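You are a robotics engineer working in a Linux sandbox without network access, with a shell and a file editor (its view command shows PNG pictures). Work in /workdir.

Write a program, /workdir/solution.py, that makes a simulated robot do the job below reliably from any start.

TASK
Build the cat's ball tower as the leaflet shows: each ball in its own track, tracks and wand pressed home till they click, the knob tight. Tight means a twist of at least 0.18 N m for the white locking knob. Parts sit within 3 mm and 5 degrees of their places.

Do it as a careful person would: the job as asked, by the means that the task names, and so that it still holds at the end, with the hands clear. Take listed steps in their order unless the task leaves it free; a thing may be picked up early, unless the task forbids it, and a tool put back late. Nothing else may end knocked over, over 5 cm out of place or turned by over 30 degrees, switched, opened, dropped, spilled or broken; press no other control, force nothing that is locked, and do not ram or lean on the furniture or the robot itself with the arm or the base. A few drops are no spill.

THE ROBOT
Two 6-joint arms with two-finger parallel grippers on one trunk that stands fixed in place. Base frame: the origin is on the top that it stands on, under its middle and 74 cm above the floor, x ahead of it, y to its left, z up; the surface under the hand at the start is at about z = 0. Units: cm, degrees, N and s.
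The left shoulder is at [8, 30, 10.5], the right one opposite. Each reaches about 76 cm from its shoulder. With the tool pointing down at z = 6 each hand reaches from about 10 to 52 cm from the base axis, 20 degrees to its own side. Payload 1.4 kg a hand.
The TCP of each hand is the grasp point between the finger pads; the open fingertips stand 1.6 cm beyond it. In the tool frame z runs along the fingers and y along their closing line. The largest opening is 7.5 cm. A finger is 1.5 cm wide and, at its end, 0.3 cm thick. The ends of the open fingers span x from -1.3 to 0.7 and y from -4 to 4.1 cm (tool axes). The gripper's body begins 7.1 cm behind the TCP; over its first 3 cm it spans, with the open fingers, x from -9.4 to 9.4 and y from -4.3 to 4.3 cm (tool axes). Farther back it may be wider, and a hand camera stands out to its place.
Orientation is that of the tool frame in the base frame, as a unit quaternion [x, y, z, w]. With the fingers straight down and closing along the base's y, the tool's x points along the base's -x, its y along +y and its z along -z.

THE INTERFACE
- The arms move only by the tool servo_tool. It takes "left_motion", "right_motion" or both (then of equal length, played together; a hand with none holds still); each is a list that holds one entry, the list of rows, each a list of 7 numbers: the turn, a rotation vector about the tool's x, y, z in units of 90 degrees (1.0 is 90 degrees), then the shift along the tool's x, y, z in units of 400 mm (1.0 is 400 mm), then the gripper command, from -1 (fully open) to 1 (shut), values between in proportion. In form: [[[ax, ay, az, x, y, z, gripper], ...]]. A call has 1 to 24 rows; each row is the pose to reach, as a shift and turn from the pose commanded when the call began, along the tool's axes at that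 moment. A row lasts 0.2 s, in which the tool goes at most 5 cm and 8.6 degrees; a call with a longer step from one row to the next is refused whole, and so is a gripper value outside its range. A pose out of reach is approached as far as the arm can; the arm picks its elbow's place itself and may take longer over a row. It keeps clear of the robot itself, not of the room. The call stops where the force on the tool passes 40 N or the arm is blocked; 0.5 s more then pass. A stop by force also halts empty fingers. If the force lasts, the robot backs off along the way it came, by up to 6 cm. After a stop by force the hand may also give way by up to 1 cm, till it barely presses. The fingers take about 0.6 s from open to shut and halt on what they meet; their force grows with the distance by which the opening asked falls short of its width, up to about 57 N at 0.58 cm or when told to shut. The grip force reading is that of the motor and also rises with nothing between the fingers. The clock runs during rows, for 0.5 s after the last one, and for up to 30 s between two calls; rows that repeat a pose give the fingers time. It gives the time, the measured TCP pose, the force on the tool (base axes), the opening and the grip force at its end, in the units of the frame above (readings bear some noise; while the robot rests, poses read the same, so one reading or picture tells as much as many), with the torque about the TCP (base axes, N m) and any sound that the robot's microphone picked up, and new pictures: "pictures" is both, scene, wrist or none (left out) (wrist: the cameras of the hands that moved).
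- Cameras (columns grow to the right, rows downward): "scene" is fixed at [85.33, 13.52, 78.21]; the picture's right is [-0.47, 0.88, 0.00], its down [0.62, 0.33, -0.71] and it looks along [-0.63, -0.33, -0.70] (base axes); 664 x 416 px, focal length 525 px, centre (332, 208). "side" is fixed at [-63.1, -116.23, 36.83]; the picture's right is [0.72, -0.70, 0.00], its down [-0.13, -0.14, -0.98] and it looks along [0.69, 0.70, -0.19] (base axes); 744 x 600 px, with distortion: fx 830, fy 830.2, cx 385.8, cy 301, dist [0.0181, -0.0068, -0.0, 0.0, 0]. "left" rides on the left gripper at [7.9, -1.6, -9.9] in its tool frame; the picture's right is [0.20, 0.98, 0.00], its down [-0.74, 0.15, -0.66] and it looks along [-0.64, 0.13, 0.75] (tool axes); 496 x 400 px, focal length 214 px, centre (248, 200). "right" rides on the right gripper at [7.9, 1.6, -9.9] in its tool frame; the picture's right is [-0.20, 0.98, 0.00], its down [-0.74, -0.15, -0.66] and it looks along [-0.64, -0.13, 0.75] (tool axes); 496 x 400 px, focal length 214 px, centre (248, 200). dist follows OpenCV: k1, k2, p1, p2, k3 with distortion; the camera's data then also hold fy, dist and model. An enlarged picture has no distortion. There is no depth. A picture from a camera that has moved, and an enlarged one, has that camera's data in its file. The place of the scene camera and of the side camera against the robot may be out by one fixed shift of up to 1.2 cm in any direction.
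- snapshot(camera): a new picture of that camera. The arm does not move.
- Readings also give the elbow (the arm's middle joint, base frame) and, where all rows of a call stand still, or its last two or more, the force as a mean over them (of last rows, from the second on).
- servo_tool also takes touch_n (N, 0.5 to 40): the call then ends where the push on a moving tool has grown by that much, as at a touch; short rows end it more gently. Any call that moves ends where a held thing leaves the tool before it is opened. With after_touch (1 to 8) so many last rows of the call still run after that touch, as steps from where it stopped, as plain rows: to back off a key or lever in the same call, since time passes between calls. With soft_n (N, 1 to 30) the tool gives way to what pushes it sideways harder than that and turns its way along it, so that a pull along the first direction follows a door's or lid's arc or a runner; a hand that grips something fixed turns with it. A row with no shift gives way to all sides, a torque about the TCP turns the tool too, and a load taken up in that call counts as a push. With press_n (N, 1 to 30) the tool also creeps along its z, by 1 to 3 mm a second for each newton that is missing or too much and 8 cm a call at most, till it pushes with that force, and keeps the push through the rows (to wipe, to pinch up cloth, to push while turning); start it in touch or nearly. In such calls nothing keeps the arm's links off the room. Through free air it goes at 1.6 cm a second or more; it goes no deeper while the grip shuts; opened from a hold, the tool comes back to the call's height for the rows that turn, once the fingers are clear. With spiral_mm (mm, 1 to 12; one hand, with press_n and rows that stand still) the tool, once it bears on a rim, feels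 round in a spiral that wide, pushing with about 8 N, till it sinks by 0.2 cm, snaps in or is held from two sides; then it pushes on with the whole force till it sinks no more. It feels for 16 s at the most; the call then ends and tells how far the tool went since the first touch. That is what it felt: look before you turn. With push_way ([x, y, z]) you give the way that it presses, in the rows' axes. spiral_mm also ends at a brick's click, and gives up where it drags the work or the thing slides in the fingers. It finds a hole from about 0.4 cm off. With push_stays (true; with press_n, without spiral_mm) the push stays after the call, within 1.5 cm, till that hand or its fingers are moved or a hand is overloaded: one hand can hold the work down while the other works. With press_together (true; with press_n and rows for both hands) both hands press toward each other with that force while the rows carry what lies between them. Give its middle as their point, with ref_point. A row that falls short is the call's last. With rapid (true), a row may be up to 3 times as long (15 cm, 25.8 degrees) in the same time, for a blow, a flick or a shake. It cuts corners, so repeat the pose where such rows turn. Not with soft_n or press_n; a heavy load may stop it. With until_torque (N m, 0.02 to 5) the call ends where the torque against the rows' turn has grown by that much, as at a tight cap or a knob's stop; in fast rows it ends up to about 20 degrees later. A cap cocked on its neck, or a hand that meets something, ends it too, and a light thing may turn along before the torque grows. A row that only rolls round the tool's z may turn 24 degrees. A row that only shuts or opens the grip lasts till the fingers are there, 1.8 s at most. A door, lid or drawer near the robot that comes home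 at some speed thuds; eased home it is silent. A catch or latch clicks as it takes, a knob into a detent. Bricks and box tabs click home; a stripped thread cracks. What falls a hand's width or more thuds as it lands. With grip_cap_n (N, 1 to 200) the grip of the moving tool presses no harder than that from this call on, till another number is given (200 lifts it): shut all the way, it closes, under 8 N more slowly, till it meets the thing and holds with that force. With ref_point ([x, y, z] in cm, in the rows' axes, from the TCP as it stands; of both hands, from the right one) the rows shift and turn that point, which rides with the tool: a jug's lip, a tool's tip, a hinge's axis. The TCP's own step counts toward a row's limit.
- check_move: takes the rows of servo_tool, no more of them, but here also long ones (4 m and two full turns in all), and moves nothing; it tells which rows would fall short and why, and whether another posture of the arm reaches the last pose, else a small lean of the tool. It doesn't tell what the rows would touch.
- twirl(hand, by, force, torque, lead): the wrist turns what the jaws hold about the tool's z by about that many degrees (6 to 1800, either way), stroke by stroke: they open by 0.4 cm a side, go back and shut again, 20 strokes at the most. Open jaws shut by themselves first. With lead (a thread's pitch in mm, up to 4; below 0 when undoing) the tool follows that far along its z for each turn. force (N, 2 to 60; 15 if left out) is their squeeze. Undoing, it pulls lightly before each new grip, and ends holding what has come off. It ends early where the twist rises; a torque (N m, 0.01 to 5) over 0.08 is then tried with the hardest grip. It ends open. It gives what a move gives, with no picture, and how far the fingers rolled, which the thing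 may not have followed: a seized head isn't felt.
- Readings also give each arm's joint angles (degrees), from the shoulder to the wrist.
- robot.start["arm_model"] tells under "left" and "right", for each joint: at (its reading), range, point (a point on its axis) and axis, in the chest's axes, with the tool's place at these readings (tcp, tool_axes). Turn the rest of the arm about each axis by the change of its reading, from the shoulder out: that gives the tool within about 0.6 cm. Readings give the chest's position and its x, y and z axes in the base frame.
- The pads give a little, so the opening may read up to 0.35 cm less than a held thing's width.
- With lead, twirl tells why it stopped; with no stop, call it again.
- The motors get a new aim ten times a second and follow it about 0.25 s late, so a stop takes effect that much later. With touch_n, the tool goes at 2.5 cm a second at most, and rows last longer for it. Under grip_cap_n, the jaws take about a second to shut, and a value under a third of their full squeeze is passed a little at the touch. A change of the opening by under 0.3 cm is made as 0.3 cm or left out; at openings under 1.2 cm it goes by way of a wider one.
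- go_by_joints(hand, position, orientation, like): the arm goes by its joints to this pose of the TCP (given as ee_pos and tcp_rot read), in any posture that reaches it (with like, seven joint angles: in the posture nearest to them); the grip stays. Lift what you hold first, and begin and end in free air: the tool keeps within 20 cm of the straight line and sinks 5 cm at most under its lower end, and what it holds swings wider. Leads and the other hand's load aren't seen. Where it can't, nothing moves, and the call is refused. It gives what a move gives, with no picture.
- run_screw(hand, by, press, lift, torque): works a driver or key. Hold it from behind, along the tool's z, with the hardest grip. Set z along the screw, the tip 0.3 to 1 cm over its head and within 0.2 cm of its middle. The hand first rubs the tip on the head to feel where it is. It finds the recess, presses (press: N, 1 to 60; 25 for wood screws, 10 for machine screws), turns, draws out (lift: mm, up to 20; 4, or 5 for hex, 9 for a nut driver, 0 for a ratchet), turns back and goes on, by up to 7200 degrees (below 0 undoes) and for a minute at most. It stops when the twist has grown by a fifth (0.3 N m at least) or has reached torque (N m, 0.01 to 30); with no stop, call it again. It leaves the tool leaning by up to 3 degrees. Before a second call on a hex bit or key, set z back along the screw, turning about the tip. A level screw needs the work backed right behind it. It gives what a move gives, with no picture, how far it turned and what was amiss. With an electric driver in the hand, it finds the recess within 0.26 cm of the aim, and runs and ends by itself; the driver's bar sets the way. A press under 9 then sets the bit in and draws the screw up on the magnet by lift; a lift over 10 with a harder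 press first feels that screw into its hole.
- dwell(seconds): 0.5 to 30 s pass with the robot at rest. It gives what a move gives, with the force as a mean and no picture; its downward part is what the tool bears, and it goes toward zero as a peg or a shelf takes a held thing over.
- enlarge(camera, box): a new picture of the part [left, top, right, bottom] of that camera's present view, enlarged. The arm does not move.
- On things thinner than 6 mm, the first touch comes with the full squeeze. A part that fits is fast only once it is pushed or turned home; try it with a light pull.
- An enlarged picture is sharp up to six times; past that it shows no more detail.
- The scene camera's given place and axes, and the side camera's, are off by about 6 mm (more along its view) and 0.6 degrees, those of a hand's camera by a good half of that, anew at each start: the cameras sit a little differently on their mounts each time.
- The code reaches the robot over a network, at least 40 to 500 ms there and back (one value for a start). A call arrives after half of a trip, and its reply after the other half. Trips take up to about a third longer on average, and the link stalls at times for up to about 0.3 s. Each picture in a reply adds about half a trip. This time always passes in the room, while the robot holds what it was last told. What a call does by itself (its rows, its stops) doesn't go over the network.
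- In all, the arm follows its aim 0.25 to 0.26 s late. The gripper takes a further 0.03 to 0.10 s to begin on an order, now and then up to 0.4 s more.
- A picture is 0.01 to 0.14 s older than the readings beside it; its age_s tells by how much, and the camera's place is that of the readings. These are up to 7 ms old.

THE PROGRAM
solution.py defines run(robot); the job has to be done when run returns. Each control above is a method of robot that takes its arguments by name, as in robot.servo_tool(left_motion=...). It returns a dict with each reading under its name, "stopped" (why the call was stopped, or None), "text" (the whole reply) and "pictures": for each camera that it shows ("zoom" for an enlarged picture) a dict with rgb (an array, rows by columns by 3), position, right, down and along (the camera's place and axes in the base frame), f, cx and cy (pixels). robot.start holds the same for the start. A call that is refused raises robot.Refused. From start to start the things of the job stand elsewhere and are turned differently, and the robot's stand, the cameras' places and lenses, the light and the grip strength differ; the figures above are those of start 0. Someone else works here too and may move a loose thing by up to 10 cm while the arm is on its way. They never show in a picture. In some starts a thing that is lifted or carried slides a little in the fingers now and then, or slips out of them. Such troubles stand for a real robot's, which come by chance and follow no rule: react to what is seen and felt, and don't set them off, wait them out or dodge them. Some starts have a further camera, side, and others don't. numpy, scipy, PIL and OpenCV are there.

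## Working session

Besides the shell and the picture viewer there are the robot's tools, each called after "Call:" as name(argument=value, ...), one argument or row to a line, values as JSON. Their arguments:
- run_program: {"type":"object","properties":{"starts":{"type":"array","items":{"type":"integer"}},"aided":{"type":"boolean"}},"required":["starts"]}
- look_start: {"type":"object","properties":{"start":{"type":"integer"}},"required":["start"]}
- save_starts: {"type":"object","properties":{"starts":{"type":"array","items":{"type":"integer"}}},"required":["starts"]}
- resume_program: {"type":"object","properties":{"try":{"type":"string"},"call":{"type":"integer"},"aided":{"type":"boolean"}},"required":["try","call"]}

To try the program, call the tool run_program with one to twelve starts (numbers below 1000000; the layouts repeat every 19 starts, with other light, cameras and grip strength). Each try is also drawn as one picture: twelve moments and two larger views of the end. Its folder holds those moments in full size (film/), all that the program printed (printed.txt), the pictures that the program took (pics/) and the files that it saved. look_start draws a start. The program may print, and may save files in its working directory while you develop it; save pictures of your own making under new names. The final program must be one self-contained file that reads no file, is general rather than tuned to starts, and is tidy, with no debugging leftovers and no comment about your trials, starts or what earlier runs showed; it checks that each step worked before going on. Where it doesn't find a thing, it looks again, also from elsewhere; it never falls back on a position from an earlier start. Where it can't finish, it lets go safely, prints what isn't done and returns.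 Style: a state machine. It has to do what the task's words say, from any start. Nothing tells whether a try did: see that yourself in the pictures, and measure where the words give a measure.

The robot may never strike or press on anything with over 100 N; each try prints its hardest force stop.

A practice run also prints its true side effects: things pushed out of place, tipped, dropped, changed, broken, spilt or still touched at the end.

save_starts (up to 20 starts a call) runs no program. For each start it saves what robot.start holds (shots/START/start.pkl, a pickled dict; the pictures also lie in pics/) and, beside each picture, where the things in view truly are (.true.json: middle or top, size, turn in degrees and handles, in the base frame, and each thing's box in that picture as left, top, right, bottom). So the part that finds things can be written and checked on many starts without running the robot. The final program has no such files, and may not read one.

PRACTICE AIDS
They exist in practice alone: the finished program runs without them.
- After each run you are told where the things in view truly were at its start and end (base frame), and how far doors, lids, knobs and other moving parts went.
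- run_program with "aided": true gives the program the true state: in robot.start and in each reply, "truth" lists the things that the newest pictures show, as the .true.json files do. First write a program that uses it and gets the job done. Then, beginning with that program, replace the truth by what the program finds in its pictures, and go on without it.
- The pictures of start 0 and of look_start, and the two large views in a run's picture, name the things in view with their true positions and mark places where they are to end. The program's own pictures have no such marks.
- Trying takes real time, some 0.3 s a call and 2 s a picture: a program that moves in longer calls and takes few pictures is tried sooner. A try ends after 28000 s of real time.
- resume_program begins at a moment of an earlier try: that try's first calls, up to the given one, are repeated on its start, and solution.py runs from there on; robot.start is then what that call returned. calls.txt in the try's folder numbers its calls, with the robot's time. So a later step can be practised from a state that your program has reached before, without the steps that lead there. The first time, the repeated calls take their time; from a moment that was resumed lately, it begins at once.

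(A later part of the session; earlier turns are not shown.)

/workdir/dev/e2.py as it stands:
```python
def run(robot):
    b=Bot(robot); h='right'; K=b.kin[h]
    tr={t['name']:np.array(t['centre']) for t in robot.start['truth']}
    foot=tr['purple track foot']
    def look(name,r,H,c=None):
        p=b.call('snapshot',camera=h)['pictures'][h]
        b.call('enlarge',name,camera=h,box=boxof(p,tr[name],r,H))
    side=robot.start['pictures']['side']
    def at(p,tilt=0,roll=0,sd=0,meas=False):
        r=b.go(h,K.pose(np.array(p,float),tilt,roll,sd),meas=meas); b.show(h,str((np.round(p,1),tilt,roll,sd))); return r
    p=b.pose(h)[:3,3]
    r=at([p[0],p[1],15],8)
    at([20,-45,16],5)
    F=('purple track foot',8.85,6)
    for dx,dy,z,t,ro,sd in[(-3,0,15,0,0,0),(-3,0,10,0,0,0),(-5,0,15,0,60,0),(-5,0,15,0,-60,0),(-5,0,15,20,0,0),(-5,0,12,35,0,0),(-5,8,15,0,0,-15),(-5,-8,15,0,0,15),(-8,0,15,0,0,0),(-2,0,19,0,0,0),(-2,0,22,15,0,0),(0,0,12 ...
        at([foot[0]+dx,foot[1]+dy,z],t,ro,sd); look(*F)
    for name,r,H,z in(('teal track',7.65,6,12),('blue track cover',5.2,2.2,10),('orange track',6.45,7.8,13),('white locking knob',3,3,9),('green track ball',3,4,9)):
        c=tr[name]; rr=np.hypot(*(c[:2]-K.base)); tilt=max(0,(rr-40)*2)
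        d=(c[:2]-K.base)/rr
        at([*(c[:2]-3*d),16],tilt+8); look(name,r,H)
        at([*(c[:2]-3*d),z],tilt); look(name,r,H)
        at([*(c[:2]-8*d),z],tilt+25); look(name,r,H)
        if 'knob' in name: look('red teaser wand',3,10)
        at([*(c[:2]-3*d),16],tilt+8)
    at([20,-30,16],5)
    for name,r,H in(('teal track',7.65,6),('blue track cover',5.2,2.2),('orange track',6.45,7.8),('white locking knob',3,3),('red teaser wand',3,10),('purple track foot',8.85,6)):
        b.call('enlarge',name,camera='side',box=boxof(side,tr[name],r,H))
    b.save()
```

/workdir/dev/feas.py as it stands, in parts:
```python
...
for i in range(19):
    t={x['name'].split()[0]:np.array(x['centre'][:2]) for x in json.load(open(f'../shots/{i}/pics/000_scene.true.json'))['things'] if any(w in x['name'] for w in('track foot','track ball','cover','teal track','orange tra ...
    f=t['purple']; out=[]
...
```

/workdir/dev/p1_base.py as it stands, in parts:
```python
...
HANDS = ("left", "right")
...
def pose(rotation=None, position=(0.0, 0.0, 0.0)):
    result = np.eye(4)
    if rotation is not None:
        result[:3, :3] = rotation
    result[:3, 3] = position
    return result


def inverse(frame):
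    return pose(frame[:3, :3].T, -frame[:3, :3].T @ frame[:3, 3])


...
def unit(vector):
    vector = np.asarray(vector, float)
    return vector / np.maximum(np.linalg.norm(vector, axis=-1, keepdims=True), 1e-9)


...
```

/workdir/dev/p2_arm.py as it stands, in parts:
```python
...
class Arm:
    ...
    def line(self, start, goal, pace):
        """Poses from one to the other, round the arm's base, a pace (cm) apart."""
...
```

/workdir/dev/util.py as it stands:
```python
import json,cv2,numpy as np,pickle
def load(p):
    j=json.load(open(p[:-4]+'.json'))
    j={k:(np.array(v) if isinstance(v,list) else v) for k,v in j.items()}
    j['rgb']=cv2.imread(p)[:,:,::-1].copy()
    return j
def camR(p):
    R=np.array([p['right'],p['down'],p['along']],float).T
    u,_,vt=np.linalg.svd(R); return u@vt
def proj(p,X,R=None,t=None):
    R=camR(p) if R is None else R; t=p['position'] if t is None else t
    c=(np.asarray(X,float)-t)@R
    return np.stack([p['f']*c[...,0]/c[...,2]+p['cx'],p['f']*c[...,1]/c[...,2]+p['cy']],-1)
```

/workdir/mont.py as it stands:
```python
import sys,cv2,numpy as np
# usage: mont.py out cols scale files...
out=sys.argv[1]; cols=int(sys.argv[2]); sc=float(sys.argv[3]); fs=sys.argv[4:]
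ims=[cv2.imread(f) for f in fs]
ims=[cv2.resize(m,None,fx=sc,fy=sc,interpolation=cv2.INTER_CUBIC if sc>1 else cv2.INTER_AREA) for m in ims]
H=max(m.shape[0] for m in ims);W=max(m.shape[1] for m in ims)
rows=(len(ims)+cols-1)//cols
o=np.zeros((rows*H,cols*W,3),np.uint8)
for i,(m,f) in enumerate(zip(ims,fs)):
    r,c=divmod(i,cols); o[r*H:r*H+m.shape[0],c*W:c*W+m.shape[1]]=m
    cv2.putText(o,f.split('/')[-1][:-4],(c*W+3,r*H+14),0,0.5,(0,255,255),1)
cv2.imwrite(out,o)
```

View /workdir/pics/m.png

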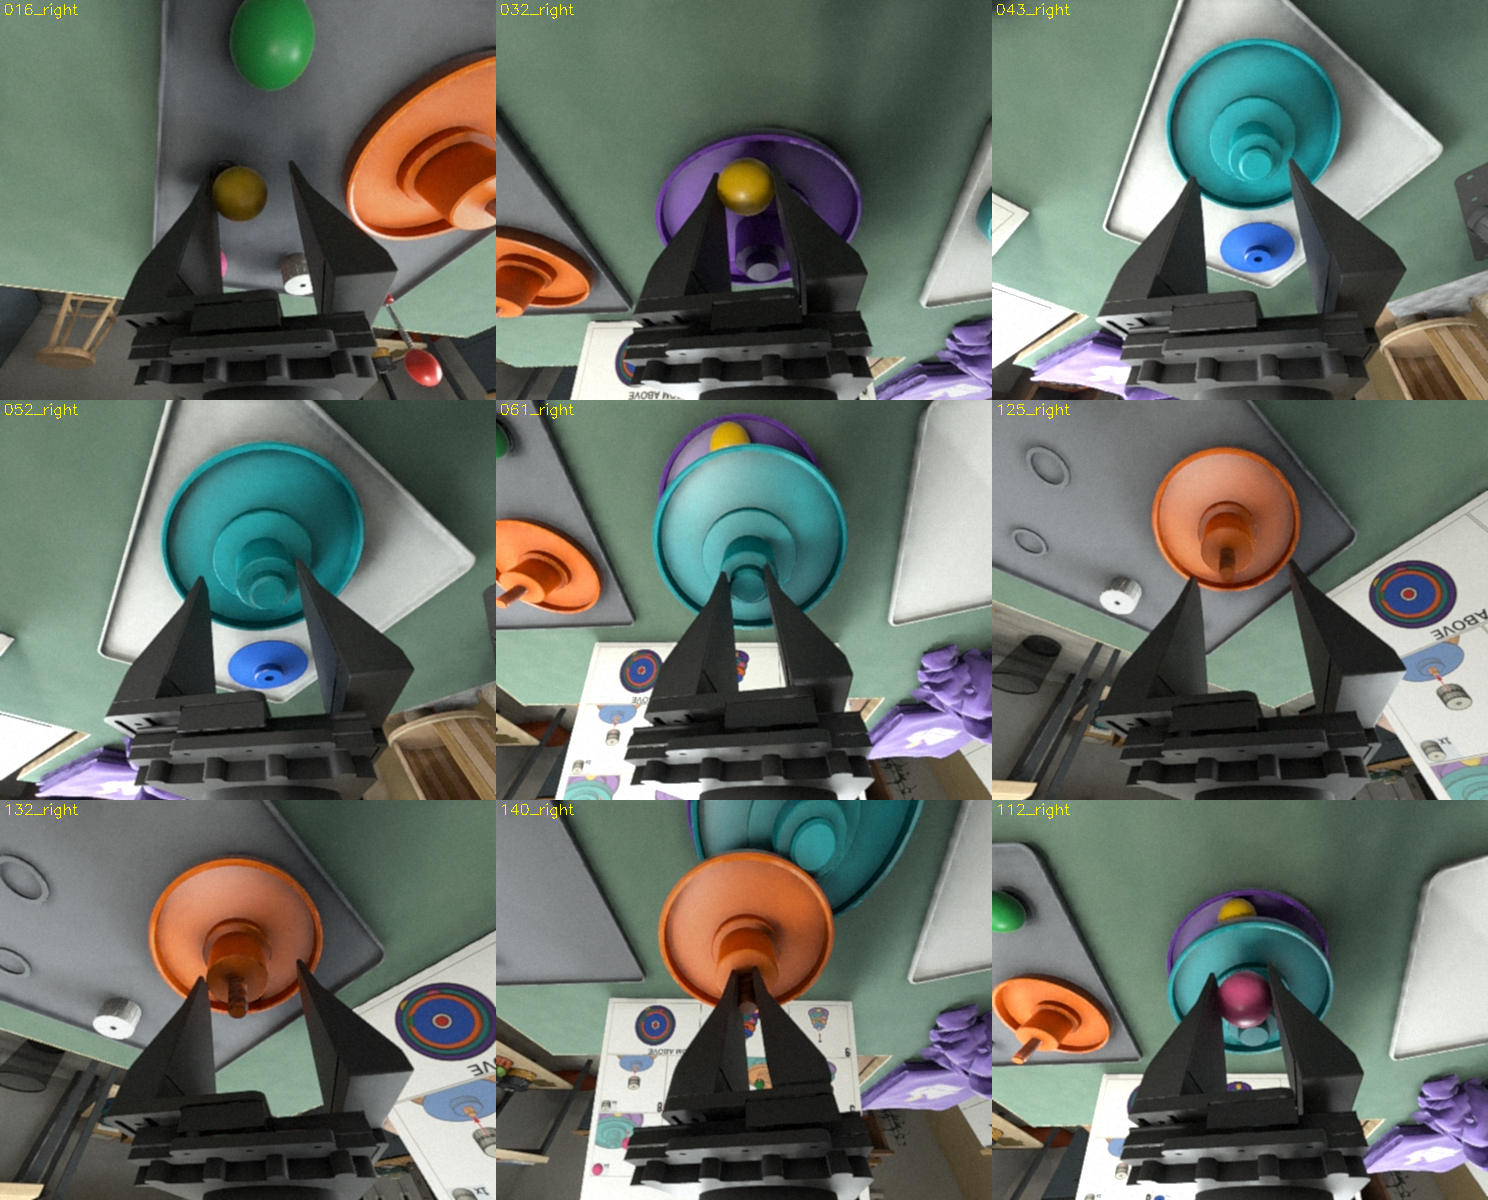

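```bash
cd /workdir; ls runs/005_start7/pics | grep png | tr '\n' ' '; P=runs/005_start7/pics; F=$(ls $P/*zoom*.png | head -6); python mont.py pics/m.png 3 1 $F; cat $(ls $P/*zoom*.json | head -1)
```

```text
000_left.png 000_right.png 000_scene.png 000_side.png 003_zoom.png 007_zoom.png 009_zoom.png 011_zoom.png 014_zoom.png 018_left.png 019_zoom.png 020_zoom.png 021_zoom.png 023_left.png 024_zoom.png 025_zoom.png 026_zoom.png 029_left.png 030_zoom.png 031_zoom.png 032_zoom.png 034_left.png 035_zoom.png 036_zoom.png 037_zoom.png {"position": [15.92, 22.97, 24.56], "right": [0.2869, 0.9578, -0.0187], "down": [0.6519, -0.181, 0.7363], "along": [0.7019, -0.2234, -0.6764], "f": 529.7, "cx": 243.0, "cy": 200.0, "age_s": 0.091}
```

View /workdir/pics/m.png

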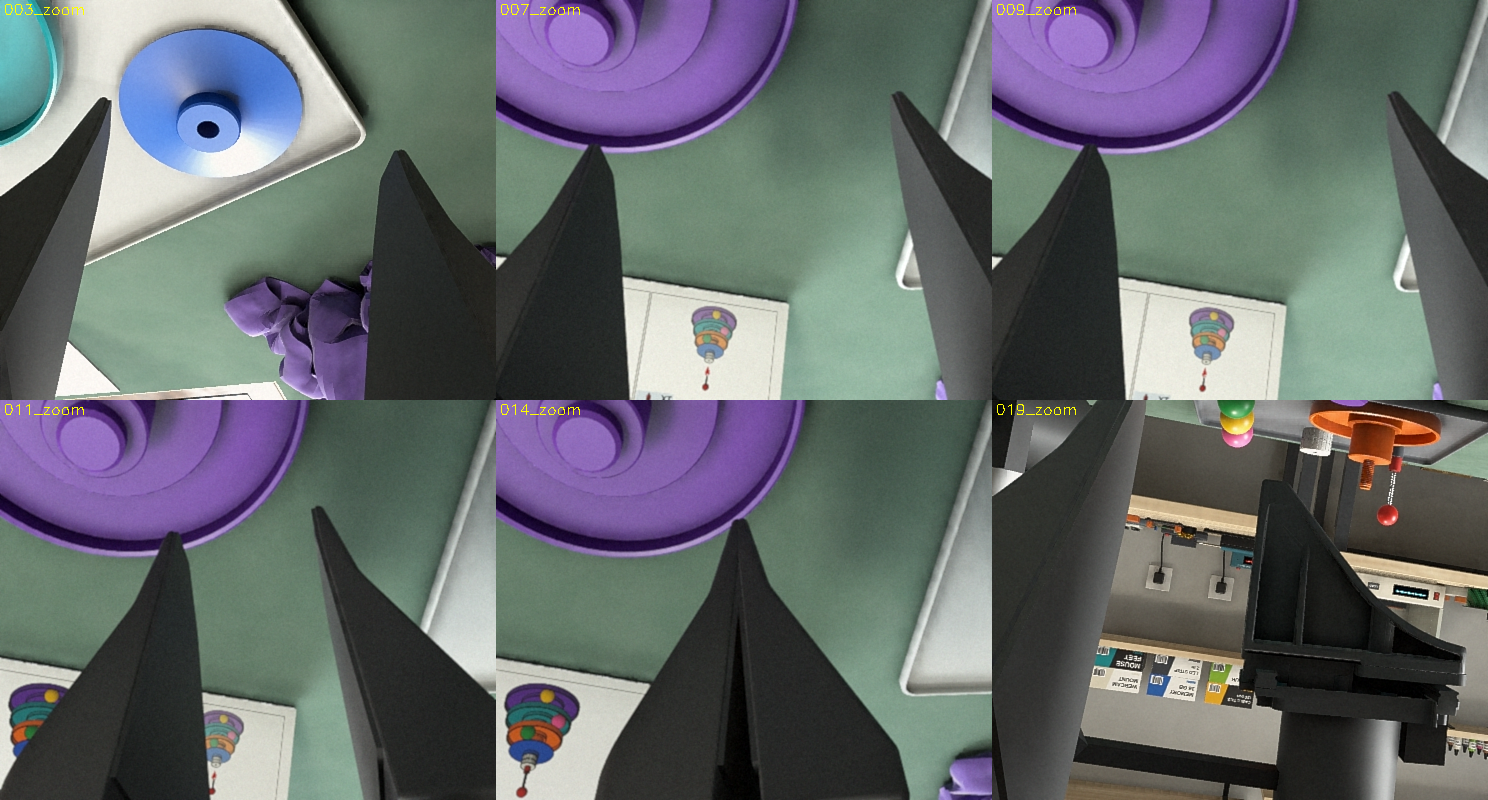

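```bash
cd /workdir/dev; cat > cs.py <<'E'
from util import *
import matplotlib; matplotlib.use('Agg'); import matplotlib.pyplot as plt
fig,ax=plt.subplots(2,1,figsize=(15,10))
RING={'purple track foot':(6.8,.7),'teal track':(5.6,.8),'orange track':(4.4,.8),'blue track cover':(3.5,1)}
col={'purple track foot':'purple','teal track':'c','orange track':'orange','blue track cover':'b','yellow track ball':'gold','pink track ball':'hotpink','green track ball':'lime','red teaser wand':'r','white locking knob':'k','table':'darkolivegreen','grey ball tray':'grey','white track tray':'silver'}
for s in range(19):
  for cam in('scene','left','right'):
    f=f'../shots/{s}/pics/000_{cam}.png'; p=load(f); hsv=cv2.cvtColor(cv2.GaussianBlur(p['rgb'],(0,0),.8),cv2.COLOR_RGB2HSV).astype(float)
    th=json.load(open(f[:-4]+'.true.json'))['things']
    if cam=='scene': th=th+[dict(name='table',centre=[42,y,0],box=[0]*4) for y in(-40,-10,20)]
    for t in th:
        n=t['name']
        if n not in col or 'box' not in t: continue
        c=np.array(t['centre'],float); a=np.arange(8)*np.pi/4
        if n in RING: u=proj(p,np.c_[c[0]+RING[n][0]*np.cos(a),c[1]+RING[n][0]*np.sin(a),0*a+RING[n][1]])
        elif 'ball' in n and 'tray' not in n or 'knob' in n:
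            b=t['box']; u=np.c_[(b[0]+b[2])/2+.2*(b[2]-b[0])*np.cos(a),(b[1]+b[3])/2+.2*(b[3]-b[1])*np.sin(a)]
        elif 'wand' in n: u=proj(p,c+np.c_[.4*np.cos(a),.4*np.sin(a),3.3+0*a])
        else: u=proj(p,c+np.c_[10*np.cos(a),10*np.sin(a),0*a]*(.3 if n=='table' else 1))
        u=u.astype(int); u=u[(u[:,0]>=0)&(u[:,1]>=0)&(u[:,0]<hsv.shape[1])&(u[:,1]<hsv.shape[0])]
        v=hsv[u[:,1],u[:,0]]
        ax[0].scatter(v[:,0]+np.random.rand(len(v)),v[:,1],c=col[n],s=7); ax[1].scatter(v[:,2],v[:,1],c=col[n],s=7)
ax[0].set_xticks(range(0,181,10)); ax[0].grid(); ax[1].grid(); plt.tight_layout(); plt.savefig('../pics/m.png',dpi=90)
E
python cs.py
```

```text
Traceback (most recent call last):
  File "/workdir/dev/cs.py", line 2, in <module>
    import matplotlib; matplotlib.use('Agg'); import matplotlib.pyplot as plt
    ^^^^^^^^^^^^^^^^^
ModuleNotFoundError: No module named 'matplotlib'
```

View /workdir/pics/m.png

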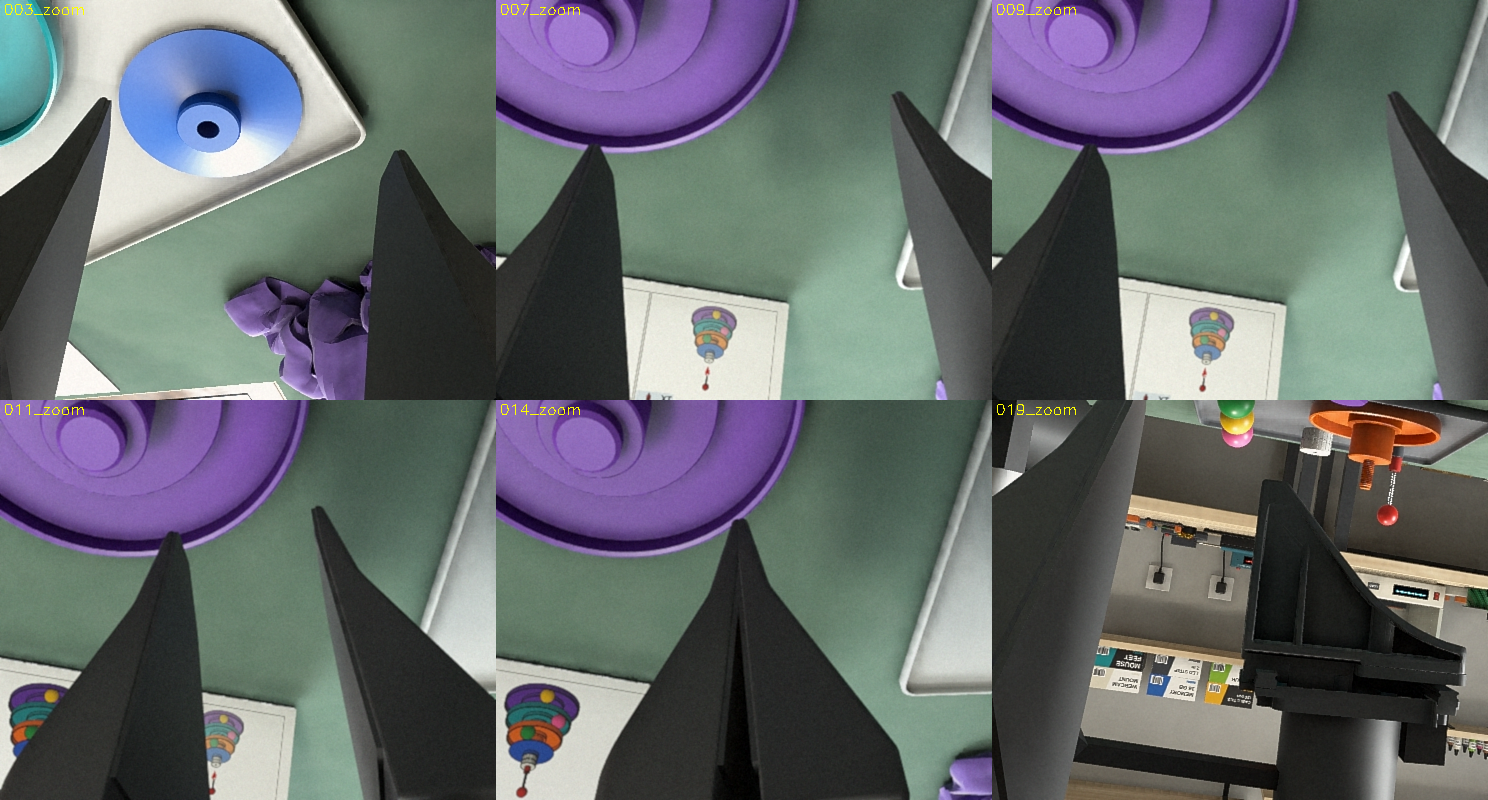

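```bash
cd /workdir/dev; python - <<'E'
s=open('cs.py').read()
s=s.replace("import matplotlib; matplotlib.use('Agg'); import matplotlib.pyplot as plt\nfig,ax=plt.subplots(2,1,figsize=(15,10))","from PIL import ImageColor\nim=np.full((530,1100,3),255,np.uint8)\nfor h in range(0,181,10): cv2.line(im,(h*6+5,0),(h*6+5,515),(220,220,220)); cv2.putText(im,str(h),(h*6,528),0,.35,(0,0,0))\nfor q in range(0,256,50): cv2.line(im,(0,515-2*q),(1100,515-2*q),(220,220,220))")
s=s.replace("'c'","'cyan'").replace("'b'","'blue'").replace("'r'","'red'").replace("'k'","'black'")
s=s.replace("        ax[0].scatter(v[:,0]+np.random.rand(len(v)),v[:,1],c=col[n],s=7); ax[1].scatter(v[:,2],v[:,1],c=col[n],s=7)","        for w in v[v[:,2]>45]: cv2.circle(im,(int((w[0]+np.random.rand())*6+5),int(515-2*w[1])),2,ImageColor.getrgb(col[n])[::-1],-1)")
s=s[:s.index("ax[0].set_xt")]+"cv2.imwrite('../pics/m.png',im)"
open('cs.py','w').write(s)
E
python cs.py && echo done
```

```text
done
```

View /workdir/pics/m.png

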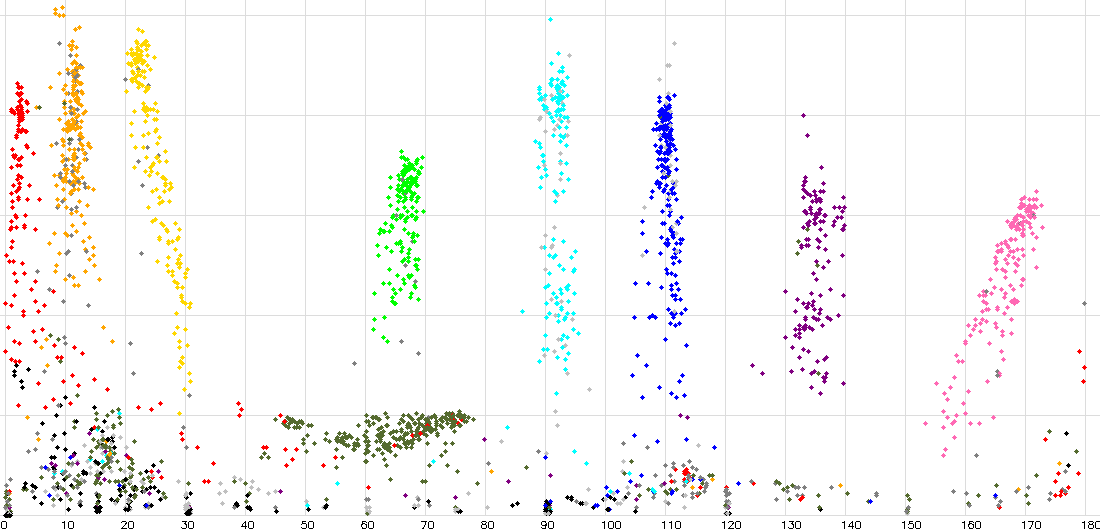

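```bash
cd /workdir/dev; cat > fing.py <<'E'
from p1_base import *
from util import load,camR
import pickle
np.set_printoptions(precision=2,suppress=True,linewidth=200)
st=pickle.load(open('../shots/7/start.pkl','rb')); h='right'
def cam(p): return pose(camR(p),p['position'])
T=pose(Rotation.from_quat(st[h+'_tcp_rot']).as_matrix(),st[h+'_ee_pos']); M=inverse(T)@cam(st['pictures'][h]); print(M)
P={g:load(f'../runs/005_start7/pics/{n}_zoom.png') for g,n in((7.5,'009'),(3.4,'011'),(0,'014'))}
def tri(obs):
    A=[];b=[]
    for g,s,u,v in obs:
        p=P[g]; d=M[:3,:3]@unit([(u-p['cx'])/p['f'],(v-p['cy'])/p['f'],1]); N=np.eye(3)-np.outer(d,d)
        A.append(N@np.array([[1,0,0,0],[0,s,0,1],[0,0,1,0]])); b.append(N@(M[:3,3]-[0,s*g/2,0]))
    A=np.vstack(A);b=np.hstack(b); x=np.linalg.lstsq(A,b,rcond=None)[0]; return x,np.abs(A@x-b).max()
print('apex',tri([(7.5,-1,98,143),(7.5,1,402,91),(3.4,-1,174,132),(3.4,1,318,106),(0,-1,241,119),(0,1,247,119)]))
print('knee',tri([(7.5,-1,57,214),(7.5,1,445,158),(3.4,-1,137,202),(3.4,1,358,170),(0,-1,212,186),(0,1,275,183)]))
print('far',tri([(7.5,-1,118,173),(3.4,-1,189,163),(7.5,1,395,113),(3.4,1,314,130)]))
ims=[]
for s in range(19):
    for h in HANDS:
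        im=cv2.imread(f'../shots/{s}/pics/000_{h}.png'); ims.append(im if h=='right' else im[:,::-1])
cv2.imwrite('../pics/m.png',cv2.resize(np.median(ims,0).astype(np.uint8)[120:],None,fx=2.5,fy=2.5,interpolation=cv2.INTER_CUBIC))
print([round(pickle.load(open(f'../shots/{s}/start.pkl','rb'))['pictures']['left']['f']) for s in range(19)])
for s in (0,3,9):
  st=pickle.load(open(f'../shots/{s}/start.pkl','rb'))
  for h in HANDS:
    T=pose(Rotation.from_quat(st[h+'_tcp_rot']).as_matrix(),st[h+'_ee_pos']); m=inverse(T)@cam(st['pictures'][h]); print(m[:3,3],m[:3,2],st['pictures'][h]['cx'],st['pictures'][h]['cy'])
E
python fing.py
```

```text
[[-0.2  -0.74 -0.64  7.94]
 [ 0.98 -0.15 -0.13  1.66]
 [-0.   -0.66  0.75 -9.96]
 [ 0.    0.    0.    1.  ]]
apex (array([0.99, 0.09, 1.22, 0.25]), np.float64(0.036151903207747194))
knee (array([ 0.47,  0.75, -0.75,  0.12]), np.float64(0.11316971640009366))
far (array([ 0.13, -0.06,  1.26,  0.25]), np.float64(0.16041416534034925))
[214, 214, 214, 214, 214, 214, 214, 214, 214, 214, 214, 214, 214, 214, 214, 214, 214, 214, 214]
[ 8.02 -1.62 -9.96] [-0.64  0.13  0.75] 248.0 200.0
[  7.9    1.6  -10.01] [-0.64 -0.13  0.75] 248.0 200.0
[ 7.77 -1.61 -9.97] [-0.64  0.13  0.75] 248.0 200.0
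[ 7.89  1.67 -9.96] [-0.64 -0.13  0.75] 248.0 200.0
[ 7.9  -1.75 -9.93] [-0.64  0.13  0.75] 248.0 200.0
[ 7.85  1.63 -9.99] [-0.64 -0.13  0.76] 248.0 200.0
```

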